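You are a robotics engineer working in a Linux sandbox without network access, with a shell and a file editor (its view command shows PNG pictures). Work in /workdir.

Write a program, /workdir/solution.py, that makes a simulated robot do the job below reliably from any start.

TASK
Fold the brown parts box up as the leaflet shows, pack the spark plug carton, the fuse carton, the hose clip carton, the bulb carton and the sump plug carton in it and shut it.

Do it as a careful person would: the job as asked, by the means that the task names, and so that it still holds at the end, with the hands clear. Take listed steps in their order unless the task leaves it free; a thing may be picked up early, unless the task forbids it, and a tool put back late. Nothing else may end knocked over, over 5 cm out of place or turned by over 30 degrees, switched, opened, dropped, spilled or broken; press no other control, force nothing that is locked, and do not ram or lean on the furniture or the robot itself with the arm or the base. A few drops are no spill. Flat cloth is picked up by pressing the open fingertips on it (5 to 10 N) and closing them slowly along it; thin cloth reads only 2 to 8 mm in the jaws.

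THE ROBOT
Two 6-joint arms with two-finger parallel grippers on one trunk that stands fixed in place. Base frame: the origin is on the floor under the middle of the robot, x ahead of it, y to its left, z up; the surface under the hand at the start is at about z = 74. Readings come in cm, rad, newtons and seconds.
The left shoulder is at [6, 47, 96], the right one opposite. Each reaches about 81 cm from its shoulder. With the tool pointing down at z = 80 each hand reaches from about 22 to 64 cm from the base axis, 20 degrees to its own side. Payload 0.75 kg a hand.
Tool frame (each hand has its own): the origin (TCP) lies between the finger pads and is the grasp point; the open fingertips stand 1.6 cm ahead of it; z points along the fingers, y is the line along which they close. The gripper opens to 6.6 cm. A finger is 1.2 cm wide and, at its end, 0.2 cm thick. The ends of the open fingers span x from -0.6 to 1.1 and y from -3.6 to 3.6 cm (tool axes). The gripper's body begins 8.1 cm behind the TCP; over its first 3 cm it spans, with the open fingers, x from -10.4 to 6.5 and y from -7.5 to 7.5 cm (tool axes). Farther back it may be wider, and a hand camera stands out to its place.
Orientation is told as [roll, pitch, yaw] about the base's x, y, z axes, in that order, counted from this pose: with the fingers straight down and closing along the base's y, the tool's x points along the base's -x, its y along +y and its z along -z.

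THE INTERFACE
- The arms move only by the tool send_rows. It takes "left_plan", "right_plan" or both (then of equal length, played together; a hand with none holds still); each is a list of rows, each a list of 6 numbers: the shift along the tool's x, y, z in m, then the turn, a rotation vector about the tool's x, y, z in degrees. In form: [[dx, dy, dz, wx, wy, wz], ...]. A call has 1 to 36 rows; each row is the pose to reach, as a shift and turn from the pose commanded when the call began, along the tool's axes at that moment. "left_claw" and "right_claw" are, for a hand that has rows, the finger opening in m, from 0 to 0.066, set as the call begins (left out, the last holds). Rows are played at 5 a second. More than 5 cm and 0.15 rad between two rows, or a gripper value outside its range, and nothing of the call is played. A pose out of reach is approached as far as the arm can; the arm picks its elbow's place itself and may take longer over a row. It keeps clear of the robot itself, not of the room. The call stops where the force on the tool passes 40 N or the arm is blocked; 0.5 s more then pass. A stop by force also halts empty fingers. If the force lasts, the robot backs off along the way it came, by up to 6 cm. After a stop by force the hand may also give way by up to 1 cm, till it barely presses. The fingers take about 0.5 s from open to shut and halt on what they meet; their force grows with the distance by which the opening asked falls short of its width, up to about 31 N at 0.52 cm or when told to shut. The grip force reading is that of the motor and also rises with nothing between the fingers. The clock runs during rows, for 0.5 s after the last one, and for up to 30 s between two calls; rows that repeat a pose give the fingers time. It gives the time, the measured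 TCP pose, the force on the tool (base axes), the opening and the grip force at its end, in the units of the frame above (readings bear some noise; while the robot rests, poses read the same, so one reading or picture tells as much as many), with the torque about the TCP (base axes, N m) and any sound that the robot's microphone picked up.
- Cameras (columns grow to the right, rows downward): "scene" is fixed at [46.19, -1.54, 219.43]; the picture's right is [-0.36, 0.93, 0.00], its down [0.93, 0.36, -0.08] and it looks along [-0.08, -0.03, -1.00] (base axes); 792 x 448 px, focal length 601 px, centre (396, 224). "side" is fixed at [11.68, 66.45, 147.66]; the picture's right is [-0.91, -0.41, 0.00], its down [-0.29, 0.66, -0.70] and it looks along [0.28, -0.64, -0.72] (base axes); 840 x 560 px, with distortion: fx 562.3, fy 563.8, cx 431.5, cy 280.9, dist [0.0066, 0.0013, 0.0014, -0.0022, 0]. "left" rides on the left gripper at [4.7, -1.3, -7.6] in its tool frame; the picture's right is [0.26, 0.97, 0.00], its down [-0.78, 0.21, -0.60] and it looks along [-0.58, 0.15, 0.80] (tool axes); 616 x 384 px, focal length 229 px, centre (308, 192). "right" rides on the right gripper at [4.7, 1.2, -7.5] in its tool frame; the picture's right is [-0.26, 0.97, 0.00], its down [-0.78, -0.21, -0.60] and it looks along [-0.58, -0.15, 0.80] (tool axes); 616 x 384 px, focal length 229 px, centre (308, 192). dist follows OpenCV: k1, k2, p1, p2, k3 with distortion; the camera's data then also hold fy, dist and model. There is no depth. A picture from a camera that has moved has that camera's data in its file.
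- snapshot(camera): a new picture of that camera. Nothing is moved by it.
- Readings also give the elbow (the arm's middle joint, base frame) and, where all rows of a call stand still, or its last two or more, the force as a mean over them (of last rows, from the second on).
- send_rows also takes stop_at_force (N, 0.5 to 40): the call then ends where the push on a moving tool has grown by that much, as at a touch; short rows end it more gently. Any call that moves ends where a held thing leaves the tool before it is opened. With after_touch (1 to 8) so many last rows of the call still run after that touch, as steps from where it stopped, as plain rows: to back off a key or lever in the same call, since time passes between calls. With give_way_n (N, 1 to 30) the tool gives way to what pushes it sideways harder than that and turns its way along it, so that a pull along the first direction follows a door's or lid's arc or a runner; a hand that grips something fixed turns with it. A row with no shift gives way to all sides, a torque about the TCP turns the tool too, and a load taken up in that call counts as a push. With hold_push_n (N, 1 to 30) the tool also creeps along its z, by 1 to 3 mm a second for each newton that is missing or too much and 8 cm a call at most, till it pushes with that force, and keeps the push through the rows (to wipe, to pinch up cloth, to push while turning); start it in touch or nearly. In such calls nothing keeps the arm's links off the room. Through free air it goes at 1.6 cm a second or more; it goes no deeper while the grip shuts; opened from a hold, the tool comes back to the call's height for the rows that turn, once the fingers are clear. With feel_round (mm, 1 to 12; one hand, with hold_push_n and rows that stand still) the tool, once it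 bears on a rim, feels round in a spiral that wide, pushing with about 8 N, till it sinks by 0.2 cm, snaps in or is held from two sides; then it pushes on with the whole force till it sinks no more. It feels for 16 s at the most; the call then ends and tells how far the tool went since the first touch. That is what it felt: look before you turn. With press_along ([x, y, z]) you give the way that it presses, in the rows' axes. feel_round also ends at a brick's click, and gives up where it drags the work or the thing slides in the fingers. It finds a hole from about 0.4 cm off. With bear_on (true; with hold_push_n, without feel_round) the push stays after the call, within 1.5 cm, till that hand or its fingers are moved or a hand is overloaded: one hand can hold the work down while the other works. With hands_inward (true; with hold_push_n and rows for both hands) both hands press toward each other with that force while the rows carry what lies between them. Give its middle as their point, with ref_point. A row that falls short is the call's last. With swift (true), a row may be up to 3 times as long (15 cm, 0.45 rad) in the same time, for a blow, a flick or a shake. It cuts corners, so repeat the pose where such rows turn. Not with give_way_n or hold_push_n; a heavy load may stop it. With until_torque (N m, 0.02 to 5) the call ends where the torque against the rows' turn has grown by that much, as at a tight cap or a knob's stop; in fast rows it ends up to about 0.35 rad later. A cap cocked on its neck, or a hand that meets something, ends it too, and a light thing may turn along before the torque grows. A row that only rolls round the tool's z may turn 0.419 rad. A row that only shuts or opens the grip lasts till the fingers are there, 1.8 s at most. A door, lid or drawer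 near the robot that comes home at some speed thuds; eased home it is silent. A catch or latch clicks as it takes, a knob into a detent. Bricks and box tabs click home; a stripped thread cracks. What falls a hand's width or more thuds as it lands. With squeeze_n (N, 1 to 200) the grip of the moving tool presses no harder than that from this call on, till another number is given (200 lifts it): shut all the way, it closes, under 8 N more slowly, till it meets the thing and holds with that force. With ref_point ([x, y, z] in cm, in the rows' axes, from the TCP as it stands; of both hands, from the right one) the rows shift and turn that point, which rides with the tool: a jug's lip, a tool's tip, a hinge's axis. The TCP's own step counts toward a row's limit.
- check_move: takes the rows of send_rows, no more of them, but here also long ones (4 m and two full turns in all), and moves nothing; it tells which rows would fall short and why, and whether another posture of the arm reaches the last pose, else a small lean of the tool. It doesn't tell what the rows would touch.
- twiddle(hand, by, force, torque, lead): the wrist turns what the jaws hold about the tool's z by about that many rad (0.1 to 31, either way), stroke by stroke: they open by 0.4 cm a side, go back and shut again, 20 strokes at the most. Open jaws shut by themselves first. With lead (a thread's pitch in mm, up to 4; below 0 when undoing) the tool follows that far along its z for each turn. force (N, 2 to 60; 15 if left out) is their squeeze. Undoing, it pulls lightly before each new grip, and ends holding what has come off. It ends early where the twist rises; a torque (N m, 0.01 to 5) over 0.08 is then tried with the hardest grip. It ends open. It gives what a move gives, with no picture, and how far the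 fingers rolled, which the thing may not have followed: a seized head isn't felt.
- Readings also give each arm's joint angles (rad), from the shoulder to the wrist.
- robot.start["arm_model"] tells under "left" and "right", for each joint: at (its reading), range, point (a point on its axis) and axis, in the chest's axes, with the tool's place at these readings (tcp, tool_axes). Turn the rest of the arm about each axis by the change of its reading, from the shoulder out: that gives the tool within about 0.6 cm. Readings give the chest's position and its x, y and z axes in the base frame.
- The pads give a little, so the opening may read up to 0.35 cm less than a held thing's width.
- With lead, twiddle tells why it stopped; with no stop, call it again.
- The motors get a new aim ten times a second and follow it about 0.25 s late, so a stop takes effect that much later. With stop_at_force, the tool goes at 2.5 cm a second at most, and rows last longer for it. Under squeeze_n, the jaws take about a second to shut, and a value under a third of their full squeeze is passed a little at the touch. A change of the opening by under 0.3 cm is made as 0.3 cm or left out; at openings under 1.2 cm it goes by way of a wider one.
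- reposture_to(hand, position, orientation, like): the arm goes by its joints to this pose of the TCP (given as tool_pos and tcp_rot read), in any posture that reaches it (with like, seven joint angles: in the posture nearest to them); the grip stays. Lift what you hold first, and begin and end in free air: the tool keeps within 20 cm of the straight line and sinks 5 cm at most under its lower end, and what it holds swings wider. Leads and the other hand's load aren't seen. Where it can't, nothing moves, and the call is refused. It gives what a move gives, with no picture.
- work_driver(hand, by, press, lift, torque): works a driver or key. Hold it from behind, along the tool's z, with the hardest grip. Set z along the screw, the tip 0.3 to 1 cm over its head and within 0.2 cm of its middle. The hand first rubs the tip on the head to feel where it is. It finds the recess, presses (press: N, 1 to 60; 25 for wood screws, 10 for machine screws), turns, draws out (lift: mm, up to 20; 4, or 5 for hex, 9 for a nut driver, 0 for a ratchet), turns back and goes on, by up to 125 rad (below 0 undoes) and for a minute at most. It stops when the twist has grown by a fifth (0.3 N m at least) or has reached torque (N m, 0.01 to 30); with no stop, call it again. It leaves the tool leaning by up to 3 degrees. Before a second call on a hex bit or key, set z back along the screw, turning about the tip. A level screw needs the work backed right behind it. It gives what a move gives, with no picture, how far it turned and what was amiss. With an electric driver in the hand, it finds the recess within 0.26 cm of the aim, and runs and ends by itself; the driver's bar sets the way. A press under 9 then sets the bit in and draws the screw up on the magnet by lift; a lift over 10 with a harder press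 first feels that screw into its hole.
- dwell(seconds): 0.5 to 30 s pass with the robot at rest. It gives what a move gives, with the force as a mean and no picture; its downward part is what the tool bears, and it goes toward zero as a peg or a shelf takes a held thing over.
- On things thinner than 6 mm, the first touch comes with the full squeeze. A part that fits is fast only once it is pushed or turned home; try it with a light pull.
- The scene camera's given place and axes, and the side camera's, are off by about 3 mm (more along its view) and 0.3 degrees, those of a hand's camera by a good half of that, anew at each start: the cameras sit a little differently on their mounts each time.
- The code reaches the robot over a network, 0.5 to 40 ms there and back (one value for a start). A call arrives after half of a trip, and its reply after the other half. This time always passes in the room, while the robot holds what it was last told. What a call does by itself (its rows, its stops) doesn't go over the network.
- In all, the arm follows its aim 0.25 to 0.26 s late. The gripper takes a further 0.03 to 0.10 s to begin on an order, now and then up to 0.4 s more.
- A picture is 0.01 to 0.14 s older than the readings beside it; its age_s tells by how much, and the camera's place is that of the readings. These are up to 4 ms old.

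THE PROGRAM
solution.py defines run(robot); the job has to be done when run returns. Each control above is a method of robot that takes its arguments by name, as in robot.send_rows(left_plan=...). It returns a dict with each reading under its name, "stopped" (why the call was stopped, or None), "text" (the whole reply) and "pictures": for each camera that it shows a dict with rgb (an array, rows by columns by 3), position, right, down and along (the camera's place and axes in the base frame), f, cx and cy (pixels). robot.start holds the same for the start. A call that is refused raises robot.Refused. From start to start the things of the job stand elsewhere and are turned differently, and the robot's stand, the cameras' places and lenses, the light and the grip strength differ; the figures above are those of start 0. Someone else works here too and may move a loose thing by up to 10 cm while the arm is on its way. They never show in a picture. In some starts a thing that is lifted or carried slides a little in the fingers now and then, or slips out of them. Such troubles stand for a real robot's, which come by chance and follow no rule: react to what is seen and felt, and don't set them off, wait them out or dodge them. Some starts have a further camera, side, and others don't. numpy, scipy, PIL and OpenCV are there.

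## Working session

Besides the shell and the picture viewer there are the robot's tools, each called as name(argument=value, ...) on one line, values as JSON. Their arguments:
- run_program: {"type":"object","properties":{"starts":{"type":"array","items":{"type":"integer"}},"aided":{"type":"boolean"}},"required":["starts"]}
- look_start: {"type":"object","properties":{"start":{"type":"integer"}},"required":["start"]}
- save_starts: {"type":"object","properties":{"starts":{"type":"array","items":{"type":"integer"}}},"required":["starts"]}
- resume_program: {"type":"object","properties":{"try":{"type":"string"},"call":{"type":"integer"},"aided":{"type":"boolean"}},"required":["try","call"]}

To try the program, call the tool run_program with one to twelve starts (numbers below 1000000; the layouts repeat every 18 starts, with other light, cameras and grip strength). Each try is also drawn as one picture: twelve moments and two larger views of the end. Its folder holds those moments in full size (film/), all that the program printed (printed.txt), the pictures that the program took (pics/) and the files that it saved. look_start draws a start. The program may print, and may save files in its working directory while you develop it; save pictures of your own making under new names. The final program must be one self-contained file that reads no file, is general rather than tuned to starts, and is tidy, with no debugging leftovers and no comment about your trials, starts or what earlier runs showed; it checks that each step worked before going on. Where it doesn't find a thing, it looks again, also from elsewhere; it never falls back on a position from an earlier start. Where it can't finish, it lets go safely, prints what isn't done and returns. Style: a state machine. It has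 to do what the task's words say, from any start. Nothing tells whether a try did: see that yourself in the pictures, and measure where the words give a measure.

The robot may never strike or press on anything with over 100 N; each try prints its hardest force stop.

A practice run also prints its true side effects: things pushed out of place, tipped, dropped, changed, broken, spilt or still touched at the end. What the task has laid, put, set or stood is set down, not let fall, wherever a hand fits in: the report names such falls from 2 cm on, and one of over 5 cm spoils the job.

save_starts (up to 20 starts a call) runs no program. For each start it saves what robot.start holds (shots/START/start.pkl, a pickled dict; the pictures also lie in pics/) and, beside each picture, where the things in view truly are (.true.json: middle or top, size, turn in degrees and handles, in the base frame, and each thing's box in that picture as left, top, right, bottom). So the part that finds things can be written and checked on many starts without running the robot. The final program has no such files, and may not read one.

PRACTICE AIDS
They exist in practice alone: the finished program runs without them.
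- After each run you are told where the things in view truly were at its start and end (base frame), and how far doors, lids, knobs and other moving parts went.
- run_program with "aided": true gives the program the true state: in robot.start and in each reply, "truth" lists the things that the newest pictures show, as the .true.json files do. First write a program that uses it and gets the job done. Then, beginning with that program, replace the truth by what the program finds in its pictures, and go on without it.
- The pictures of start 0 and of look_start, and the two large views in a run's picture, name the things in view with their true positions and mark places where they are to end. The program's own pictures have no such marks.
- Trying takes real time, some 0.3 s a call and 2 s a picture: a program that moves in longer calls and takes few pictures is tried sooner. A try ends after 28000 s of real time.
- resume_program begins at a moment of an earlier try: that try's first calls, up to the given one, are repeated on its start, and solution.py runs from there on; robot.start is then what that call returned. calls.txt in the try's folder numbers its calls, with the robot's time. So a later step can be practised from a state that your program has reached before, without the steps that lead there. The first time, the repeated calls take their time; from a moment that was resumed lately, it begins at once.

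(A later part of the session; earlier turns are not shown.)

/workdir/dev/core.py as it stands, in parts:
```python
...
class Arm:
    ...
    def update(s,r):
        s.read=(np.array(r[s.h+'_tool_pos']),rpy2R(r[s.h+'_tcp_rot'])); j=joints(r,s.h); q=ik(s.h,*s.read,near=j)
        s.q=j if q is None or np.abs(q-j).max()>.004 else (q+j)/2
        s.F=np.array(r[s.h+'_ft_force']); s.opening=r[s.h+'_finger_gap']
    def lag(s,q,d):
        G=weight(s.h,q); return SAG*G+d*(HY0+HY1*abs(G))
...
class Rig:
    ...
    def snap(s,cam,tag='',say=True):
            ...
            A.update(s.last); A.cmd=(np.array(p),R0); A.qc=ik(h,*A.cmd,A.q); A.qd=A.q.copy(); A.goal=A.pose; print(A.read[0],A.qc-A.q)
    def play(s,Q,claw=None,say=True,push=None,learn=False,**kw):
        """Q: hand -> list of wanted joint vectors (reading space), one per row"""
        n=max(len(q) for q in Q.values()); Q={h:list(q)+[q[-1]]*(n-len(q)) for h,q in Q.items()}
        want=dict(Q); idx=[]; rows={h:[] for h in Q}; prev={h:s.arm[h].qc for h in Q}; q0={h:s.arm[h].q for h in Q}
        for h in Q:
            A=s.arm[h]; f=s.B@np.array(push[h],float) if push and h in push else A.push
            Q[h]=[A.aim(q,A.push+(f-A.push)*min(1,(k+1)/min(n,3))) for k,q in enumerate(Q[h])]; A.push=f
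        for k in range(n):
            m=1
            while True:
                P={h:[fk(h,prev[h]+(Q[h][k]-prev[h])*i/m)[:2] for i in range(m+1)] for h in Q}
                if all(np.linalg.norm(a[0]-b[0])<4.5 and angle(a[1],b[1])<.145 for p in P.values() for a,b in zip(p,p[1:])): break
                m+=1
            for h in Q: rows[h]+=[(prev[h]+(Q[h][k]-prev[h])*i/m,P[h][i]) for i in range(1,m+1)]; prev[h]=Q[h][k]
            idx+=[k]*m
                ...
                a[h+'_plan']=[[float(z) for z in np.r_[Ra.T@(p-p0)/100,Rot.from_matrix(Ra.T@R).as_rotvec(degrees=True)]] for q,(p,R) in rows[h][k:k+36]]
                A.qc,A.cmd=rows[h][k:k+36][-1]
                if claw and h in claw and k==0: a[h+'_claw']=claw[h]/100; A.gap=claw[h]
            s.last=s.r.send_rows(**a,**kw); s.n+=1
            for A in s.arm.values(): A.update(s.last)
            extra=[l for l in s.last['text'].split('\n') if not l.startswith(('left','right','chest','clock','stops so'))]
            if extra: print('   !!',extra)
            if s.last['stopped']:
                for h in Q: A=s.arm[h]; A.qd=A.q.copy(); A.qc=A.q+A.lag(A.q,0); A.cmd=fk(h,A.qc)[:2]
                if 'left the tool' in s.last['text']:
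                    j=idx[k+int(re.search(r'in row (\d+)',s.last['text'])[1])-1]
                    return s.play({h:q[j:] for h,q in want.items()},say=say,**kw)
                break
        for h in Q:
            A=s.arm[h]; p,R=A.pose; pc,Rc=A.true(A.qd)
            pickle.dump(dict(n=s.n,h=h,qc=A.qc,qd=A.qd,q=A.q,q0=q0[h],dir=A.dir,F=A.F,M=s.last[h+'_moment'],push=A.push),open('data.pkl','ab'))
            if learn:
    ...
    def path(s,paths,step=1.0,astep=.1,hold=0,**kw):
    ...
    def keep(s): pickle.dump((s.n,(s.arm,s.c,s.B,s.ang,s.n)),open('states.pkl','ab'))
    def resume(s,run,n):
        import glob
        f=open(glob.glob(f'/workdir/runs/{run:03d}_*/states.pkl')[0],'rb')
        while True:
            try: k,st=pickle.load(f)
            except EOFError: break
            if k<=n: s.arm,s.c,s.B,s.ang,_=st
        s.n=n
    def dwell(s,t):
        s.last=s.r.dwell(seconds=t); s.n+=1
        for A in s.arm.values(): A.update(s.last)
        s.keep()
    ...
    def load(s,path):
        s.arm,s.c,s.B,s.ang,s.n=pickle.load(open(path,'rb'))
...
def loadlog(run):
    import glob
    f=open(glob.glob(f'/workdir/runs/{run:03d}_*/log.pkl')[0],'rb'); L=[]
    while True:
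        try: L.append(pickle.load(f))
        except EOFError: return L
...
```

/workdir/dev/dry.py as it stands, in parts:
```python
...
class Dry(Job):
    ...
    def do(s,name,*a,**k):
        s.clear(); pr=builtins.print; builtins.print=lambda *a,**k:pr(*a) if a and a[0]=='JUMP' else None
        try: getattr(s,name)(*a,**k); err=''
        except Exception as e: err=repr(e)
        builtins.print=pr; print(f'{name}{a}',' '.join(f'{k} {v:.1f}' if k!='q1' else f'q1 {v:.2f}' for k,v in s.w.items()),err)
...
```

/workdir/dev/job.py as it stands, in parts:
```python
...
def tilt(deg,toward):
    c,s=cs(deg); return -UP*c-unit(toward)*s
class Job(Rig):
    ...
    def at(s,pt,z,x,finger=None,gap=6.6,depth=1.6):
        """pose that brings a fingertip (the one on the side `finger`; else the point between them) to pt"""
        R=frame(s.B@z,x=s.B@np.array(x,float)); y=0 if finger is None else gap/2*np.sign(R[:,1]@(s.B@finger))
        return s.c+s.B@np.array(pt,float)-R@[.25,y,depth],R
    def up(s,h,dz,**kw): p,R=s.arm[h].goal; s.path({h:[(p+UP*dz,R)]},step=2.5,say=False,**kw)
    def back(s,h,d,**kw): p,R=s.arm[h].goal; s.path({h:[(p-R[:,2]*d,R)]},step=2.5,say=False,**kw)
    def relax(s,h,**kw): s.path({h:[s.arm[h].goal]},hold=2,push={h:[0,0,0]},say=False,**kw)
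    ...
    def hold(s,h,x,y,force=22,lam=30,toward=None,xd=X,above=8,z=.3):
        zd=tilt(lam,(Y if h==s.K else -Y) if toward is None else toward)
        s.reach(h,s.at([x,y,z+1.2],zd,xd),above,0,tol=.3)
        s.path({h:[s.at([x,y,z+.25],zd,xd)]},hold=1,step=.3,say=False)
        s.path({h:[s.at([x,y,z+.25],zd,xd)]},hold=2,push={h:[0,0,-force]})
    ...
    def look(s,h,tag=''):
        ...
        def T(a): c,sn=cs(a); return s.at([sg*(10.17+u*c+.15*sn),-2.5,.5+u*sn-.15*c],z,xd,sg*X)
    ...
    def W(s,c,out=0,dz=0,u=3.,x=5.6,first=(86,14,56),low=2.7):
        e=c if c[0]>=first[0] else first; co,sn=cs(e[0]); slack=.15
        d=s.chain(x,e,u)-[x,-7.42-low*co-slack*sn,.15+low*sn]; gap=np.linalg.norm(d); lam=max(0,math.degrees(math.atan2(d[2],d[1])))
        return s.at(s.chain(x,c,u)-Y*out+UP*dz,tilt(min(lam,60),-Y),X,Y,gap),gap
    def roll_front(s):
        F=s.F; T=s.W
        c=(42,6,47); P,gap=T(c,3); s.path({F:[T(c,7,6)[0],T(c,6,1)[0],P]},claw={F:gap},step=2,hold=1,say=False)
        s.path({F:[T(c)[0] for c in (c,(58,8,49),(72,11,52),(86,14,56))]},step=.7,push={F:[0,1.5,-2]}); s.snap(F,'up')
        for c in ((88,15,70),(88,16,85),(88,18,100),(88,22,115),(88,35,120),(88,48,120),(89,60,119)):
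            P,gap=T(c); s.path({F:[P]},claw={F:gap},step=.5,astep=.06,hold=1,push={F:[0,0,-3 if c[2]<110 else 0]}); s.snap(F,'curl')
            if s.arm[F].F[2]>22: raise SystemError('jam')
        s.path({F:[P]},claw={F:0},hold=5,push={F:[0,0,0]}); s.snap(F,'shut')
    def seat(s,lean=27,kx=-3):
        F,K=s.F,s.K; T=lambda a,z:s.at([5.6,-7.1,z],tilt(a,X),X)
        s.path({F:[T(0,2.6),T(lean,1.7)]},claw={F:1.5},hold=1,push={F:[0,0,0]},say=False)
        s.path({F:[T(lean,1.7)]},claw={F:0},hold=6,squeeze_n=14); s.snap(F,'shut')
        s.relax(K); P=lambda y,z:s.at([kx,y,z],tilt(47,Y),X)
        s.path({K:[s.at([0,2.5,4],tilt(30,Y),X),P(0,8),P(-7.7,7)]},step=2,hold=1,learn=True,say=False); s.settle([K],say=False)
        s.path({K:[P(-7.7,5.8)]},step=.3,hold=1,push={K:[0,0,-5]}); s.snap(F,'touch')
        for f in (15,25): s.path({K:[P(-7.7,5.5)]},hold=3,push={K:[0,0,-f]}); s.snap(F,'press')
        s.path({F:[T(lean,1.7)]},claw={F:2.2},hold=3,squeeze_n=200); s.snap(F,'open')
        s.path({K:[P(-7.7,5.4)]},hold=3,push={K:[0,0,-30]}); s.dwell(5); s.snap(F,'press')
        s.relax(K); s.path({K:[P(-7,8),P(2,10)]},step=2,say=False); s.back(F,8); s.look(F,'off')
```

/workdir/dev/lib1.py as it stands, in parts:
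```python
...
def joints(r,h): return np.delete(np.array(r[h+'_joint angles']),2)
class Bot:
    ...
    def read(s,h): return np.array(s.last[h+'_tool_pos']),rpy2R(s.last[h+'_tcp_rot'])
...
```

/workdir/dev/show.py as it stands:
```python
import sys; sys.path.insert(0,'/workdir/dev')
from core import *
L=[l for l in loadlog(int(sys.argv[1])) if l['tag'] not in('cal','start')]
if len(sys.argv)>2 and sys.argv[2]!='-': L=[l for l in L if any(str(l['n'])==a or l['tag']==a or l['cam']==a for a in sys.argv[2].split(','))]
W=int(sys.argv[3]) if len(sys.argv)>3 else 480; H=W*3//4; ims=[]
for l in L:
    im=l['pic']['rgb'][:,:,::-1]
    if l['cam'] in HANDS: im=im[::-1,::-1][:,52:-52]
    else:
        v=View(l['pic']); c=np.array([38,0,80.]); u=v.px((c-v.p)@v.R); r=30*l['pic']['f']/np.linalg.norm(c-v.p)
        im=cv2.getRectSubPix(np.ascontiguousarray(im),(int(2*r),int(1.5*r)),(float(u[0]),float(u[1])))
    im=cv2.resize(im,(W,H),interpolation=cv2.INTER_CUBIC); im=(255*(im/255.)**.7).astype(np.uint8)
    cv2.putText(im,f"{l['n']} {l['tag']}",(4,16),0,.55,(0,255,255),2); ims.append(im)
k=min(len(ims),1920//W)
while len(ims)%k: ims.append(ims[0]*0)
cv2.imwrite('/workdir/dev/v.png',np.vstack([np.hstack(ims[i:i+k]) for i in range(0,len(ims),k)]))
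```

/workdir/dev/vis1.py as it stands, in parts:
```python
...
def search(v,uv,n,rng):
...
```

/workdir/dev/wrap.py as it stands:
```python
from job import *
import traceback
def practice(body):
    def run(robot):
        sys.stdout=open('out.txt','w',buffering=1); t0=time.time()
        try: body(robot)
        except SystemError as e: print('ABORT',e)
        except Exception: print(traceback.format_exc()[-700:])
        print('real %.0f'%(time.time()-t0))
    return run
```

resume_program(try="030_start2", call=217, aided=true)

```text
start 2: the program ran to its end; ended at 399 s after 23 calls; force stops 1, the hardest at 43 N; side effects: kit box front is still touched; kit box inner is still touched; kit box right side is still touched; picture: runs/032_start2/film.png
truly, at the start (base frame, cm): brown parts box middle [41.0, 2.0, 74.1], turned 172.0 degrees; spark plug carton middle [27.0, 41.8, 75.1], turned 19.0 degrees; brown parts box inside top [40.9, 1.8, 74.3], turned 172.0 degrees; fuse carton middle [42.8, 44.6, 75.0], turned 35.0 degrees; hose clip carton middle [54.2, 31.7, 75.2], turned 151.0 degrees; bulb carton middle [44.2, -41.0, 75.1], turned -85.0 degrees; sump plug carton middle [33.6, -35.9, 75.1], turned 161.0 degrees; brown parts box back wall middle [39.5, -8.0, 74.1], turned to -0.0 degrees (shut 90.0, open 0.0); brown parts box right back ear middle [26.9, -6.1, 74.1], turned to 0.0 degrees (shut 90.0, open 0.0); brown parts box right side middle [28.3, 3.8, 74.1], turned to 0.0 degrees (shut 90.0, open 0.0); brown parts box lid middle [38.2, -17.5, 74.1], turned to -0.0 degrees (shut 90.0, open 0.0); brown parts box right lid wing middle [26.5, -16.1, 74.1], turned to 0.0 degrees (shut 90.0, open 0.0); brown parts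 box inner wall middle [43.3, 17.8, 74.1], turned to -0.0 degrees (shut 90.0, open 0.0); brown parts box right front ear middle [29.7, 13.7, 74.1], turned to -0.0 degrees (shut 90.0, open 0.0); brown parts box wall top middle [42.9, 14.9, 74.1], turned to -0.0 degrees (shut 90.0, open 0.0); brown parts box left back ear middle [52.2, -9.8, 74.1], turned to 0.0 degrees (shut 90.0, open 0.0)
truly, at the end (base frame, cm): brown parts box middle [36.1, 5.5, 78.9], turned -178.0 degrees; spark plug carton middle [27.0, 41.8, 75.1], turned 19.0 degrees; brown parts box inside top [36.1, 5.3, 79.0], turned -178.0 degrees; fuse carton middle [42.8, 44.6, 75.0], turned 35.0 degrees; hose clip carton middle [54.2, 31.7, 75.2], turned 151.0 degrees; bulb carton middle [44.2, -41.0, 75.1], turned -85.0 degrees; sump plug carton middle [33.6, -35.9, 75.1], turned 161.0 degrees; brown parts box right front ear middle [28.9, 11.8, 83.2], turned to 89.6 degrees (shut 90.0, open 0.0); brown parts box inner wall middle [36.2, 11.0, 83.1], turned to 107.0 degrees (shut 90.0, open 0.0); brown parts box front wall middle [36.1, 12.4, 82.8], turned to 88.7 degrees (shut 90.0, open 0.0); brown parts box wall top middle [36.3, 11.7, 85.5], turned to 54.5 degrees (shut 90.0, open 0.0); brown parts box right side middle [26.2, 4.7, 82.3], turned to 90.3 degrees (shut 90.0, open 0.0); brown parts box left side middle [46.3, 5.4, 80.8], turned to 90.7 degrees (shut 90.0, open 0.0); brown parts box left back ear middle [48.0, -4.1, 79.2], turned to -28.6 degrees (shut 90.0, open 0.0); brown parts box back wall middle [36.3, -4.5, 77.3], turned to 1.0 degrees (shut 90.0, open 0.0); brown parts box right back ear middle [25.2, -5.0, 80.8], turned to -24.2 degrees (shut 90.0, open 0.0)
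truly, parts that move: brown parts box back wall turns from 90 (shut) to 0 (open) degrees: -0 at the start, -1.5 to 1 on the way, 1 at the end; brown parts box right back ear turns from 90 (shut) to 0 (open) degrees: 0 at the start, -24.2 to 0 on the way, -24.2 at the end; brown parts box right side turns from 90 (shut) to 0 (open) degrees: 0 at the start, 0 to 90.5 on the way, 90.3 at the end; brown parts box lid turns from 90 (shut) to 0 (open) degrees: -0 at the start, -0 to -0 on the way, -0 at the end; brown parts box right lid wing turns from 90 (shut) to 0 (open) degrees: 0 at the start, 0 to 0 on the way, 0 at the end; brown parts box inner wall turns from 90 (shut) to 0 (open) degrees: -0 at the start, -0 to 128.9 on the way, 107 at the end; brown parts box right front ear turns from 90 (shut) to 0 (open) degrees: -0 at the start, -0 to 90 on the way, 89.6 at the end; brown parts box wall top turns from 90 (shut) to 0 (open) degrees: -0 at the start, -0 to 71 on the way, 54.5 at the end
```

```bash
cd /workdir; cat runs/032_start2/out.txt
```

```text
(219) l 5.4 -6.9 2.3 off -0.23 0.25 0.57 F 0 -2 11 g1.2
[220] shut 40.0 3.8 179 0 front=91 top=48 inner=126 side+=90 side-=90 fear+=90 bear+=-24 bear-=-29
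(226) r -3.5 -7.7 5.6 off 0.50 0.01 -0.17 F 4 7 14 g0.0
[227] touch 39.9 3.7 178 3 top=61 inner=119
(228) r -3.6 -7.8 5.6 off 0.39 -0.13 0.09 F 1 4 26 g0.0
[229] press  
(230) r -3.6 -7.8 5.5 off 0.41 -0.08 -0.02 F 3 4 36 g0.0
[231] press 40.0 3.7 178 2 top=71 inner=109
   !! ['stopped in row 1 (right hand): the force on the tool passed its limit at 43 N (the readings are from after the stop); the commanded pose is now the measured one']
(232) l 5.3 -7.2 1.9 off -0.00 -0.00 0.00 F -0 -0 2 g2.2
[233] open 39.9 4.3 178 0 top=58
(234) r -3.5 -7.9 5.8 off 0.49 -0.17 0.43 F 0 1 6 g0.0
[236] press 39.9 4.4 177 0 inner=107
[240] off 36.1 5.5 -178 10 front=89 top=54
    fit 15 186 0.50 36.10 6.17 74.17 -177.1
real 47
```

```bash
cd /workdir; cat > solution.py <<'E'
import sys; sys.path.insert(0,'/workdir/dev')
from wrap import *
@practice
def run(robot):
    g=Job(robot); g.resume(32,229); F,K=g.F,g.K; s=g
    P=lambda y,z:s.at([-4,y,z],tilt(47,Y),X); hold=lambda **k:s.path({F:[s.arm[F].goal]},hold=3,**k)
    s.path({K:[P(-7.7,5.5)]},hold=3,push={K:[0,0,-19]}); s.dwell(3); s.snap(F,'press')
    hold(claw={F:0},squeeze_n=6); s.dwell(2); s.snap(F,'soft'); print(s.arm[K].F)
    hold(claw={F:1.3},squeeze_n=200); s.snap(F,'open'); print(s.arm[K].F)
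    s.path({K:[P(-7.7,5.4)]},hold=3,push={K:[0,0,-22]}); s.dwell(8); s.snap(F,'press'); print(s.arm[K].F)
    s.path({K:[P(-7.7,6.2)]},hold=3,push={K:[0,0,0]}); s.snap(F,'relaxed')
    hold(claw={F:2.5}); s.snap(F,'open')
E
```

```text
(no output)
```

resume_program(try="032_start2", call=229, aided=true)

```text
start 2: the program ran to its end; ended at 409 s after 15 calls; force stops 0; side effects: kit box inner is still touched; kit box roll is still touched; kit box right side is still touched; picture: runs/033_start2/film.png
truly, at the start (base frame, cm): brown parts box middle [41.0, 2.0, 74.1], turned 172.0 degrees; spark plug carton middle [27.0, 41.8, 75.1], turned 19.0 degrees; brown parts box inside top [40.9, 1.8, 74.3], turned 172.0 degrees; fuse carton middle [42.8, 44.6, 75.0], turned 35.0 degrees; hose clip carton middle [54.2, 31.7, 75.2], turned 151.0 degrees; bulb carton middle [44.2, -41.0, 75.1], turned -85.0 degrees; sump plug carton middle [33.6, -35.9, 75.1], turned 161.0 degrees; brown parts box back wall middle [39.5, -8.0, 74.1], turned to -0.0 degrees (shut 90.0, open 0.0); brown parts box right back ear middle [26.9, -6.1, 74.1], turned to 0.0 degrees (shut 90.0, open 0.0); brown parts box right side middle [28.3, 3.8, 74.1], turned to 0.0 degrees (shut 90.0, open 0.0); brown parts box lid middle [38.2, -17.5, 74.1], turned to -0.0 degrees (shut 90.0, open 0.0); brown parts box right lid wing middle [26.5, -16.1, 74.1], turned to 0.0 degrees (shut 90.0, open 0.0); brown parts box inner wall middle [43.3, 17.8, 74.1], turned to -0.0 degrees (shut 90.0, open 0.0); brown parts box right front ear middle [29.7, 13.7, 74.1], turned to -0.0 degrees (shut 90.0, open 0.0); brown parts box wall top middle [42.9, 14.9, 74.1], turned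 to -0.0 degrees (shut 90.0, open 0.0); brown parts box left back ear middle [52.2, -9.8, 74.1], turned to 0.0 degrees (shut 90.0, open 0.0)
truly, at the end (base frame, cm): brown parts box middle [40.0, 3.8, 74.1], turned 178.0 degrees; spark plug carton middle [27.0, 41.8, 75.1], turned 19.0 degrees; brown parts box inside top [40.0, 3.6, 74.3], turned 178.0 degrees; fuse carton middle [42.8, 44.6, 75.0], turned 35.0 degrees; hose clip carton middle [54.2, 31.7, 75.2], turned 151.0 degrees; bulb carton middle [44.2, -41.0, 75.1], turned -85.0 degrees; sump plug carton middle [33.6, -35.9, 75.1], turned 161.0 degrees; brown parts box right front ear middle [32.9, 11.1, 76.9], turned to 89.6 degrees (shut 90.0, open 0.0); brown parts box wall top middle [40.2, 10.9, 79.6], turned to 61.9 degrees (shut 90.0, open 0.0); brown parts box inner wall middle [40.2, 10.1, 77.2], turned to 107.4 degrees (shut 90.0, open 0.0); brown parts box front wall middle [40.2, 11.2, 76.8], turned to 89.3 degrees (shut 90.0, open 0.0); brown parts box right side middle [29.7, 4.1, 76.8], turned to 87.9 degrees (shut 90.0, open 0.0); brown parts box left side middle [50.1, 3.4, 76.8], turned to 90.7 degrees (shut 90.0, open 0.0); brown parts box right back ear middle [28.2, -5.6, 76.8], turned to -24.2 degrees (shut 90.0, open 0.0); brown parts box left back ear middle [51.2, -6.2, 76.8], turned to -28.6 degrees (shut 90.0, open 0.0); brown parts box back wall middle [39.6, -6.3, 74.1], turned to 0.0 degrees (shut 90.0, open 0.0)
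truly, parts that move: brown parts box back wall turns from 90 (shut) to 0 (open) degrees: -0 at the start, -1.3 to -0 on the way, 0 at the end; brown parts box right back ear turns from 90 (shut) to 0 (open) degrees: 0 at the start, -24.2 to 0 on the way, -24.2 at the end; brown parts box right side turns from 90 (shut) to 0 (open) degrees: 0 at the start, 0 to 90.5 on the way, 87.9 at the end; brown parts box lid turns from 90 (shut) to 0 (open) degrees: -0 at the start, -0 to -0 on the way, -0 at the end; brown parts box right lid wing turns from 90 (shut) to 0 (open) degrees: 0 at the start, 0 to 0 on the way, 0 at the end; brown parts box inner wall turns from 90 (shut) to 0 (open) degrees: -0 at the start, -0 to 128.9 on the way, 107.4 at the end; brown parts box right front ear turns from 90 (shut) to 0 (open) degrees: -0 at the start, -0 to 90 on the way, 89.6 at the end; brown parts box wall top turns from 90 (shut) to 0 (open) degrees: -0 at the start, -0 to 71.8 on the way, 61.9 at the end
```

```bash
cd /workdir; cat runs/033_start2/out.txt
```

```text
(230) r -3.6 -7.9 5.6 off 0.41 -0.18 0.08 F 1 2 29 g0.0
[232] press 40.0 3.8 178 2 front=90 top=64 inner=116 side+=90 side-=91 fear+=90 bear+=-24 bear-=-29
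(233) l 5.3 -7.2 2.0 off -0.31 -0.09 0.29 F -0 -0 7 g0.9
[235] soft 40.0 3.9 178 2 top=72 inner=108
[-1.  -1.3 28. ]
(236) l 5.4 -7.1 1.9 off -0.18 0.00 0.22 F -1 1 8 g1.3
[237] open 40.0 3.9 178 1 top=70
[-1.4 -2.4 29.4]
(238) r -3.6 -7.8 5.5 off 0.39 -0.10 0.12 F 4 5 29 g0.0
[240] press 40.0 3.9 178 0 side+=88
[-4.1 -5.9 30.4]
(241) r -3.6 -7.6 5.6 off 0.42 0.07 -0.61 F -4 -5 -1 g0.0
[242] relaxed 40.0 3.8 178 0 top=66
(243) l 5.5 -7.1 1.8 off -0.08 0.05 0.15 F 0 -1 9 g2.5
[244] open  top=62
real 39
```

```bash
cd /workdir/dev; python - <<'E'
s=open('job.py').read()
b=s.index("    def seat(")
s=s[:b]+'''    def clamp(s,lean=22,kx=-2,x=5.2):
        F,K=s.F,s.K; T=lambda a,z:s.at([x,-7.05,z],tilt(a,X),X)
        s.path({F:[T(0,2.6),T(lean,1.9)]},claw={F:1.6},hold=1,push={F:[0,0,0]},say=False)
        s.path({F:[T(lean,1.9)]},claw={F:0},hold=4); s.snap(F,'shut')
        s.relax(K); P=lambda y,z:s.at([kx,y,z],tilt(40,Y),X)
        s.path({K:[s.at([0,2.5,2],tilt(30,Y),X),P(-5,1.1)]},step=1.5,hold=1,learn=True,say=False)
        s.path({K:[P(-6.4,.75)]},step=.3,hold=2,push={K:[0,-4,0]})
        s.path({K:[P(-6.4,.5)]},step=.3,hold=2,push={K:[0,-5,-14]}); s.snap(F,'held')
        s.path({F:[T(lean,1.9)]},claw={F:3},hold=2,say=False); s.back(F,7); s.snap(F,'free')
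    def seat(s,x=4.5):
        F=s.F; P=lambda y,z:s.at([x,y,z],tilt(52,-Y),X)
        s.path({F:[P(-7.5,8),P(-6,7)]},claw={F:0},step=2,hold=1,learn=True,say=False)
        s.path({F:[P(-6,5.7)]},step=.3,hold=1,push={F:[0,0,-5]}); s.snap(F,'touch')
        for f in (14,24): s.path({F:[P(-6,5.55)]},hold=3,push={F:[0,0,-f]}); s.snap(F,'press')
        s.dwell(8); s.snap(F,'press'); s.relax(F); s.path({F:[P(-7,8),P(-9,10)]},step=2,say=False); s.snap(F,'off')
        s.relax(s.K); s.back(s.K,6); s.look(F,'off')
'''
open('job.py','w').write(s)
E
cat > t.py <<'E'
from dry import *
g=Dry(state=(30,217)); g.do('clamp'); g.do('seat')
E
python t.py; cd ..; cat > solution.py <<'E'
import sys; sys.path.insert(0,'/workdir/dev')
from wrap import *
@practice
def run(robot):
    g=Job(robot); g.resume(30,217); F,K=g.F,g.K
    g.clamp(); g.seat()
E
```

```text
clamp() apart 0.6 low 2.4 plat 6.3 leaf 47.6 q1 1.12 roll 1.5 q4 0.6 wall 0.0 
seat() apart 3.1 low 2.4 plat 7.3 leaf 47.6 q1 1.12 roll 1.3 q4 0.3 wall 0.0 
```

```bash
cd /workdir/dev; sed -i 's/lean=22,kx=-2,x=5.2/lean=22,kx=-3.3,x=5.4/; s/claw={F:3},hold=2,say=False); s.back(F,7)/claw={F:2.2},hold=2,say=False); s.back(F,7)/; s/s.at(\[0,2.5,2\],tilt(30,Y),X),P(-5,1.1)/s.at([0,2.5,1.5],tilt(30,Y),X),P(0,1.5),P(-5,1.1)/' job.py; python t.py
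```

```text
clamp() apart 1.6 low 2.4 plat 6.1 leaf 48.9 q1 1.16 roll 1.5 q4 0.6 wall 0.0 
seat() apart 3.6 low 2.4 plat 7.1 leaf 48.9 q1 1.16 roll 1.3 q4 0.3 wall 0.0 
```

resume_program(try="030_start2", call=217, aided=true)

```text
start 2: the program ran to its end; ended at 405 s after 26 calls; force stops 0; side effects: none; picture: runs/034_start2/film.png
truly, at the start (base frame, cm): brown parts box middle [41.0, 2.0, 74.1], turned 172.0 degrees; spark plug carton middle [27.0, 41.8, 75.1], turned 19.0 degrees; brown parts box inside top [40.9, 1.8, 74.3], turned 172.0 degrees; fuse carton middle [42.8, 44.6, 75.0], turned 35.0 degrees; hose clip carton middle [54.2, 31.7, 75.2], turned 151.0 degrees; bulb carton middle [44.2, -41.0, 75.1], turned -85.0 degrees; sump plug carton middle [33.6, -35.9, 75.1], turned 161.0 degrees; brown parts box back wall middle [39.5, -8.0, 74.1], turned to -0.0 degrees (shut 90.0, open 0.0); brown parts box right back ear middle [26.9, -6.1, 74.1], turned to 0.0 degrees (shut 90.0, open 0.0); brown parts box right side middle [28.3, 3.8, 74.1], turned to 0.0 degrees (shut 90.0, open 0.0); brown parts box lid middle [38.2, -17.5, 74.1], turned to -0.0 degrees (shut 90.0, open 0.0); brown parts box right lid wing middle [26.5, -16.1, 74.1], turned to 0.0 degrees (shut 90.0, open 0.0); brown parts box inner wall middle [43.3, 17.8, 74.1], turned to -0.0 degrees (shut 90.0, open 0.0); brown parts box right front ear middle [29.7, 13.7, 74.1], turned to -0.0 degrees (shut 90.0, open 0.0); brown parts box wall top middle [42.9, 14.9, 74.1], turned to -0.0 degrees (shut 90.0, open 0.0); brown parts box left back ear middle [52.2, -9.8, 74.1], turned to 0.0 degrees (shut 90.0, open 0.0)
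truly, at the end (base frame, cm): brown parts box middle [41.0, 4.8, 74.2], turned -176.0 degrees; spark plug carton middle [27.0, 41.8, 75.1], turned 19.0 degrees; brown parts box inside top [41.0, 4.7, 74.3], turned -176.0 degrees; fuse carton middle [42.8, 44.6, 75.0], turned 35.0 degrees; hose clip carton middle [54.2, 31.7, 75.2], turned 151.0 degrees; bulb carton middle [44.2, -41.0, 75.1], turned -85.0 degrees; sump plug carton middle [33.6, -35.9, 75.1], turned 161.0 degrees; brown parts box inner wall middle [40.4, 12.8, 79.4], turned to 73.6 degrees (shut 90.0, open 0.0); brown parts box wall top middle [40.3, 15.4, 78.7], turned to 45.8 degrees (shut 90.0, open 0.0); brown parts box left side middle [51.0, 5.5, 76.8], turned to 90.8 degrees (shut 90.0, open 0.0); brown parts box right front ear middle [33.3, 11.5, 76.8], turned to 88.8 degrees (shut 90.0, open 0.0); brown parts box left front ear middle [47.7, 12.4, 76.8], turned to 89.1 degrees (shut 90.0, open 0.0); brown parts box front wall middle [40.4, 13.9, 76.3], turned to 52.2 degrees (shut 90.0, open 0.0); brown parts box back wall middle [41.6, -5.2, 74.2], turned to -0.0 degrees (shut 90.0, open 0.0); brown parts box right side middle [30.8, 4.2, 76.8], turned to 90.4 degrees (shut 90.0, open 0.0); brown parts box left back ear middle [53.1, -4.0, 76.8], turned to -28.6 degrees (shut 90.0, open 0.0)
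truly, parts that move: brown parts box back wall turns from 90 (shut) to 0 (open) degrees: -0 at the start, -2 to -0 on the way, -0 at the end; brown parts box right back ear turns from 90 (shut) to 0 (open) degrees: 0 at the start, -24.2 to 0 on the way, -24.2 at the end; brown parts box right side turns from 90 (shut) to 0 (open) degrees: 0 at the start, 0 to 90.6 on the way, 90.4 at the end; brown parts box lid turns from 90 (shut) to 0 (open) degrees: -0 at the start, -0.9 to -0 on the way, 0 at the end; brown parts box right lid wing turns from 90 (shut) to 0 (open) degrees: 0 at the start, 0 to 0 on the way, 0 at the end; brown parts box inner wall turns from 90 (shut) to 0 (open) degrees: -0 at the start, -0 to 129.1 on the way, 73.6 at the end; brown parts box right front ear turns from 90 (shut) to 0 (open) degrees: -0 at the start, -0 to 90.1 on the way, 88.8 at the end; brown parts box wall top turns from 90 (shut) to 0 (open) degrees: -0 at the start, -0 to 82.8 on the way, 45.8 at the end
```

```bash
cd /workdir; cat runs/034_start2/out.txt
```

```text
(219) l 5.2 -6.8 2.7 off -0.16 0.25 0.78 F -1 -1 4 g1.0
[220] shut 40.3 3.7 179 0 front=91 top=50 inner=125 side+=90 side-=91 fear+=90 bear+=-24 bear-=-29
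(223) r -5.0 -7.8 5.8 off -1.72 -1.40 5.03 F 3 13 18 g0.0
(224) r -5.1 -7.9 5.8 off -1.77 -1.54 5.28 F 2 12 28 g0.0
[225] held 41.0 4.4 -178 4 top=60 inner=119
[228] free 41.0 4.5 -177 5 front=89 top=80 inner=88 back=-2
(230) l 4.7 -6.2 5.5 off 0.24 -0.15 -0.23 F 3 -5 8 g0.0
[231] touch 40.9 4.6 -177 4 
(232) l 4.7 -6.1 5.4 off 0.24 -0.07 -0.11 F 2 -4 18 g0.0
[233] press 41.0 4.7 -177 4 
(234) l 4.8 -6.0 5.4 off 0.26 -0.03 -0.12 F 1 -2 29 g0.0
[235] press 41.0 4.7 -177 3 inner=86
[237] press 41.0 4.8 -176 2 top=83 inner=84
[240] off 41.0 4.8 -176 3 
[243] off 41.0 4.8 -176 0 front=52 top=46 inner=74 back=-0
real 67
```

```bash
cd /workdir; python dev/show.py 34 220,225,228,237 480; cd dev; python -c "
from job import *
f=open('/workdir/runs/034_start2/data.pkl','rb')
while True:
    try: d=pickle.load(f)
    except EOFError: break
    if d['h']=='right': print(d['n'],d['qc'],d['qd'],d['q'],d['F'],fk('right',d['qc'])[0],fk('right',d['q'])[0])
"; sed -n 218,226p ../runs/034_start2/calls.txt | cut -c1-200
```

```text
221 [0.83 0.86 1.31 0.59 0.62 0.43] [0.84 0.87 1.33 0.59 0.63 0.44] [0.83 0.85 1.31 0.61 0.61 0.43] [ 0.   0.6 -1.1] [41.28  1.25 76.94] [41.47  1.82 78.18]
222 [0.85 1.08 0.9  0.71 0.7  0.41] [0.85 1.09 0.92 0.7  0.7  0.42] [0.85 1.05 0.88 0.71 0.7  0.43] [-3.  -3.3  1.4] [43.98  8.62 77.54] [44.89  9.45 80.88]
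223 [0.9  1.18 0.83 0.67 0.72 0.48] [0.86 1.15 0.81 0.66 0.73 0.48] [0.85 1.11 0.76 0.68 0.74 0.5 ] [ -3.3 -12.9  18.5] [41.02 10.12 73.82] [45.24 10.57 80.64]
224 [0.91 1.22 0.85 0.64 0.73 0.47] [0.86 1.16 0.81 0.66 0.73 0.48] [0.86 1.11 0.76 0.67 0.73 0.5 ] [ -1.9 -12.   27.5] [39.69  8.87 70.2 ] [45.28 10.72 80.64]
241 [0.86 1.18 0.83 0.66 0.72 0.47] [0.86 1.16 0.81 0.66 0.73 0.48] [0.86 1.12 0.75 0.67 0.72 0.5 ] [-0.1 -2.1 15.9] [42.86  8.67 73.19] [45.01 11.1  80.41]
242 [0.81 0.94 1.12 0.73 0.7  0.36] [0.82 0.94 1.09 0.73 0.71 0.37] [0.81 0.93 1.09 0.74 0.7  0.37] [ 2.7  3.8 -0.8] [43.4  4.7 79.3] [43.92  5.72 81.12]
218 372.6 s send_rows
219 374.3 s send_rows
220 374.4 s snapshot
221 375.5 s send_rows
222 377.9 s send_rows
223 379.8 s send_rows
224 381.0 s send_rows
225 381.0 s snapshot
226 382.4 s send_rows
```

View /workdir/dev/v.png

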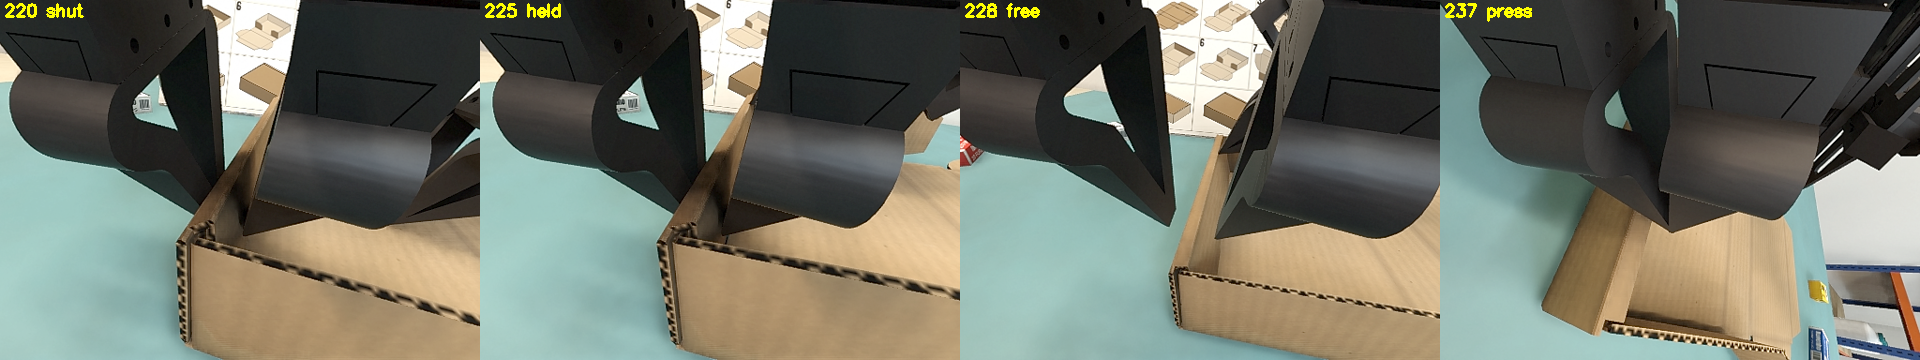

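```bash
cd /workdir/dev; python -c "
from job import *
np.set_printoptions(precision=4)
def D(run):
    f=open(__import__('glob').glob(f'/workdir/runs/{run:03d}_*/data.pkl')[0],'rb'); L=[]
    while True:
        try: L.append(pickle.load(f))
        except EOFError: return L
a=[d for d in D(28) if d['h']=='right'][-1]; print(a['n'],fk('right',a['qc'])[0],fk('right',a['q'])[0])
for l in loadlog(30): print(l['n'],l['state']['right_tool_pos'],l['state']['right_ft_force'],joints(l['state'],'right'))
g=Job.__new__(Job); g.resume(30,217); A=g.arm['right']; print('cmd',A.cmd[0],A.qc,'lag0',A.lag(A.q,0))
for d in D(34):
    if d['h']=='right' and d['n'] in(221,222,242): print(d['n'],fk('right',d['qc'])[0],fk('right',d['qd'])[0],fk('right',d['q'])[0],d['q']-d['qd'])
for run in (28,30):
  for d in D(run):
    if d['h']=='left' and 203<=d['n']<=212: print(run,d['n'],fk('left',d['qc'])[0]-fk('left',d['q'])[0],d['q']-d['qd'],d['F'],d['push'])
"
```

```text
172 [39.8333 -0.797  72.8675] [40.578   0.6782 75.4898]
196 [40.61, 0.58, 75.49] [-1.9, -0.1, 21.6] [0.834 0.878 1.323 0.572 0.623 0.431]
199 [40.61, 0.58, 75.49] [-0.8, 0.3, 20.7] [0.834 0.878 1.321 0.572 0.625 0.431]
202 [40.61, 0.58, 75.49] [0.2, -0.8, 21.4] [0.834 0.878 1.321 0.572 0.625 0.429]
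204 [40.61, 0.58, 75.49] [-1.4, 0.3, 21.4] [0.834 0.878 1.321 0.572 0.625 0.429]
206 [40.62, 0.58, 75.49] [-0.9, -0.9, 21.4] [0.834 0.878 1.321 0.572 0.625 0.429]
209 [40.6, 0.58, 75.53] [-1.3, -1.2, 2.0] [0.834 0.878 1.321 0.574 0.628 0.429]
211 [40.63, 0.58, 75.57] [-1.1, -0.8, 1.9] [0.833 0.878 1.319 0.574 0.628 0.429]
213 [40.62, 0.59, 75.58] [-0.2, 0.5, 0.4] [0.834 0.876 1.319 0.574 0.628 0.429]
215 [40.62, 0.6, 75.58] [-0.6, -0.5, 0.2] [0.834 0.878 1.319 0.574 0.628 0.429]
217 [40.62, 0.6, 75.58] [0.4, -1.0, 0.1] [0.834 0.878 1.319 0.574 0.628 0.429]
219 [40.63, 0.6, 75.58] [0.2, -0.4, 0.6] [0.834 0.878 1.319 0.574 0.628 0.429]
221 [40.62, 0.6, 75.58] [0.4, 0.5, 0.3] [0.834 0.878 1.319 0.574 0.628 0.429]
223 [40.63, 0.6, 75.59] [-1.9, -2.9, 2.2] [0.834 0.876 1.319 0.574 0.628 0.429]
225 [40.65, 0.6, 75.62] [-1.4, -2.1, 5.0] [0.833 0.876 1.319 0.574 0.63  0.429]
227 [40.65, 0.6, 75.62] [-0.2, 0.7, 0.0] [0.833 0.876 1.319 0.574 0.628 0.429]
cmd [39.8333 -0.797  72.8675] [0.8313 0.9106 1.3416 0.5521 0.6265 0.4266] lag0 [ 0.     -0.0231 -0.0069  0.0013 -0.0008  0.    ]
221 [41.2773  1.2545 76.9353] [40.2412  0.6959 75.6732] [41.4656  1.8243 78.1776] [-0.0038 -0.0259 -0.0247  0.0201 -0.0128 -0.0083]
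222 [43.981   8.6176 77.5441] [43.53    7.886  76.0472] [44.8934  9.4522 80.8769] [-0.     -0.0459 -0.0444  0.0063 -0.0039  0.0126]
242 [43.3982  4.6966 79.3015] [43.4978  5.4359 80.047 ] [43.92    5.7213 81.1167] [-0.0025 -0.0131 -0.0015  0.0162 -0.0101  0.0023]
28 203 [ 0.1317 -0.7935  0.7822] [-0.0031 -0.0065  0.0053 -0.0043  0.0035 -0.0166] [-1.6  5.9  4.2] [-0.0321 -1.4997 -5.    ]
28 205 [ 0.1081 -0.7137  0.7658] [-0.0018 -0.0072  0.0045  0.0108  0.0067 -0.0217] [-0.7  2.2  4.6] [-0.0321 -1.4997 -5.    ]
28 208 [-0.0728 -0.3021  0.1935] [ 0.0052  0.0034 -0.0024  0.016  -0.0004 -0.018 ] [-0.4 -0.3  5. ] [-0.0321 -1.4997 -5.    ]
28 211 [-0.1168 -0.3145  0.1487] [ 0.0044 -0.0001  0.0011  0.0199 -0.0047 -0.0226] [-0.3  0.3  5.7] [-0.0321 -1.4997 -5.    ]
30 203 [ 0.4705 -0.647   1.1697] [-0.0038 -0.0022  0.0056  0.0033  0.0019 -0.0163] [-1.7  0.8  1.6] [ 0.  0. -3.]
30 205 [ 0.4066 -0.5957  1.0043] [-0.0047 -0.0055  0.0028  0.0026  0.0063 -0.0184] [-0.4  1.3  2.4] [ 0.  0. -3.]
30 208 [ 0.0886 -0.3427  0.2991] [-0.003   0.002  -0.0009  0.0092  0.0016 -0.0166] [-0.8  1.8  5.5] [ 0.  0. -3.]
30 210 [ 0.1562 -0.519   0.689 ] [-0.0015  0.0012  0.0019  0.014  -0.0066 -0.0164] [0.2 1.3 4.2] [0. 0. 0.]
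30 212 [ 0.1934 -0.3123  0.3829] [ 0.0016 -0.0051 -0.0005  0.0077 -0.0043 -0.0104] [-2.8  1.6  6.7] [0. 0. 0.]
```

```bash
cd /workdir/dev; python - <<'E'
s=open('core.py').read()
old=s[s.index("                for h in Q: A=s.arm[h]; A.qd=A.q.copy()"):s.index("                break\n        for h in Q:\n            A=s.arm[h]; p,R=A.pose")]
new='''                rest={h:[A.qd] for h,A in s.arm.items() if h not in Q}
                for A in s.arm.values(): A.qd=A.q.copy(); A.qc=A.q+A.lag(A.q,0); A.cmd=fk(A.h,A.qc)[:2]
                if 'left the tool' in s.last['text']:
                    j=idx[k+int(re.search(r'in row (\\d+)',s.last['text'])[1])-1]
                    return s.play({**rest,**{h:list(q[j:])+[q[-1]] for h,q in want.items()}},say=say,**kw)
'''
s=s.replace(old,new)
s=s.replace("    def play(s,Q","""    def resync(s,h):
        A=s.arm[h]; p0=A.read[0]; R=A.cmd[1]
        s.last=s.r.reposture_to(hand=h,position=[float(x) for x in A.cmd[0]],orientation=[float(x) for x in Rot.from_matrix(R@R0).as_euler('xyz')]); s.n+=1
        A.update(s.last); print('resync',h,A.read[0]-p0); s.keep()
    def play(s,Q""")
open('core.py','w').write(s)
s=open('job.py').read()
s=s.replace('''            if s.arm[F].F[2]>22: raise SystemError('jam')
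        s.path({F:[P]},claw={F:0},hold=5,push={F:[0,0,0]}); s.snap(F,'shut')
''','''            if s.arm[F].F[2]>22: raise SystemError('jam')
''')
open('job.py','w').write(s)
E
cd ..; cat > solution.py <<'E'
import sys; sys.path.insert(0,'/workdir/dev')
from wrap import *
@practice
def run(robot):
    g=Job(robot); g.resume(30,206); F,K=g.F,g.K; s=g
    for c in ((88,18,100),(88,22,115),(88,35,120),(88,48,120),(89,60,119)):
        P,gap=s.W(c); s.path({F:[P]},claw={F:gap},step=.5,astep=.06,hold=1,push={F:[0,0,-3 if c[2]<110 else 0]},say=False)
    print(s.arm[K].F)
    g.clamp(); g.seat()
    g.up(K,8); g.resync(K); g.resync(F)
E
```

```text
(no output)
```

resume_program(try="030_start2", call=206, aided=true)

```text
start 2: the program ran to its end; ended at 409 s after 36 calls; force stops 0; side effects: none; picture: runs/035_start2/film.png
truly, at the start (base frame, cm): brown parts box middle [41.0, 2.0, 74.1], turned 172.0 degrees; spark plug carton middle [27.0, 41.8, 75.1], turned 19.0 degrees; brown parts box inside top [40.9, 1.8, 74.3], turned 172.0 degrees; fuse carton middle [42.8, 44.6, 75.0], turned 35.0 degrees; hose clip carton middle [54.2, 31.7, 75.2], turned 151.0 degrees; bulb carton middle [44.2, -41.0, 75.1], turned -85.0 degrees; sump plug carton middle [33.6, -35.9, 75.1], turned 161.0 degrees; brown parts box back wall middle [39.5, -8.0, 74.1], turned to -0.0 degrees (shut 90.0, open 0.0); brown parts box right back ear middle [26.9, -6.1, 74.1], turned to 0.0 degrees (shut 90.0, open 0.0); brown parts box right side middle [28.3, 3.8, 74.1], turned to 0.0 degrees (shut 90.0, open 0.0); brown parts box lid middle [38.2, -17.5, 74.1], turned to -0.0 degrees (shut 90.0, open 0.0); brown parts box right lid wing middle [26.5, -16.1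, 74.1], turned to 0.0 degrees (shut 90.0, open 0.0); brown parts box inner wall middle [43.3, 17.8, 74.1], turned to -0.0 degrees (shut 90.0, open 0.0); brown parts box right front ear middle [29.7, 13.7, 74.1], turned to -0.0 degrees (shut 90.0, open 0.0); brown parts box wall top middle [42.9, 14.9, 74.1], turned to -0.0 degrees (shut 90.0, open 0.0); brown parts box left back ear middle [52.2, -9.8, 74.1], turned to 0.0 degrees (shut 90.0, open 0.0)
truly, at the end (base frame, cm): brown parts box middle [40.6, 4.2, 74.1], turned -179.0 degrees; spark plug carton middle [27.0, 41.8, 75.1], turned 19.0 degrees; brown parts box inside top [40.6, 4.0, 74.3], turned -179.0 degrees; fuse carton middle [42.8, 44.6, 75.0], turned 35.0 degrees; hose clip carton middle [54.2, 31.7, 75.2], turned 151.0 degrees; bulb carton middle [44.2, -41.0, 75.1], turned -85.0 degrees; sump plug carton middle [33.6, -35.9, 75.1], turned 161.0 degrees; brown parts box wall top middle [40.5, 11.3, 79.5], turned to 78.4 degrees (shut 90.0, open 0.0); brown parts box right front ear middle [33.3, 11.2, 76.8], turned to 89.6 degrees (shut 90.0, open 0.0); brown parts box front wall middle [40.5, 11.6, 76.8], turned to 89.6 degrees (shut 90.0, open 0.0); brown parts box inner wall middle [40.5, 10.9, 77.0], turned to 100.7 degrees (shut 90.0, open 0.0); brown parts box left side middle [50.7, 4.4, 76.8], turned to 90.8 degrees (shut 90.0, open 0.0); brown parts box left front ear middle [47.7, 11.4, 76.8], turned to 89.6 degrees (shut 90.0, open 0.0); brown parts box right side middle [30.5, 4.0, 76.8], turned to 90.5 degrees (shut 90.0, open 0.0); brown parts box left back ear middle [52.3, -5.2, 76.8], turned to -28.6 degrees (shut 90.0, open 0.0); brown parts box back wall middle [40.8, -5.9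, 74.2], turned to 0.0 degrees (shut 90.0, open 0.0)
truly, parts that move: brown parts box back wall turns from 90 (shut) to 0 (open) degrees: -0 at the start, -1 to 0.1 on the way, 0 at the end; brown parts box right back ear turns from 90 (shut) to 0 (open) degrees: 0 at the start, -24.2 to 0 on the way, -24.2 at the end; brown parts box right side turns from 90 (shut) to 0 (open) degrees: 0 at the start, 0 to 90.7 on the way, 90.5 at the end; brown parts box lid turns from 90 (shut) to 0 (open) degrees: -0 at the start, -0 to -0 on the way, -0 at the end; brown parts box right lid wing turns from 90 (shut) to 0 (open) degrees: 0 at the start, 0 to 0 on the way, 0 at the end; brown parts box inner wall turns from 90 (shut) to 0 (open) degrees: -0 at the start, -0 to 138.2 on the way, 100.7 at the end; brown parts box right front ear turns from 90 (shut) to 0 (open) degrees: -0 at the start, -0 to 90.1 on the way, 89.6 at the end; brown parts box wall top turns from 90 (shut) to 0 (open) degrees: -0 at the start, -0 to 79.9 on the way, 78.4 at the end
```

```bash
cd /workdir; cat runs/035_start2/out.txt
```

```text
   !! ['stopped in row 4 (left hand): the held thing left the tool; the commanded pose is now the measured one']
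   !! ['stopped in row 4 (left hand): the held thing left the tool; the commanded pose is now the measured one']
[ 2.5 -0.1 15. ]
(215) l 5.6 -6.8 2.6 off 0.19 0.25 0.71 F 1 -1 3 g0.8
[216] shut 39.9 3.7 179 0 front=91 top=55 inner=124 side+=91 side-=91 fear+=90 fear-=90 bear-=-29
(219) r -2.8 -6.9 0.9 off 0.50 -0.53 0.17 F 4 10 2 g0.0
(220) r -2.7 -7.0 0.4 off 0.65 -0.63 -0.11 F 1 5 15 g0.0
[221] held 40.5 4.2 -179 0 top=58 inner=121
[224] free  
(226) l 4.7 -6.0 5.8 off 0.19 -0.03 0.10 F 4 -7 12 g0.0
[227] touch  
(228) l 4.7 -5.9 5.7 off 0.19 0.10 0.15 F 3 -3 19 g0.0
[229] press  top=71 inner=109
   !! ['heard: click, click']
(230) l 4.7 -5.9 5.6 off 0.22 0.06 0.01 F 1 -1 27 g0.0
[231] press  top=80 inner=100
[233] press  
[236] off 40.5 4.3 -179 0 
[239] off 40.6 4.2 -179 0 
    fit 122 299 0.48 40.58 4.26 73.90 -178.7
resync right [0.01 0.   0.24]
resync left [-0.04  0.03 -0.01]
real 97
```

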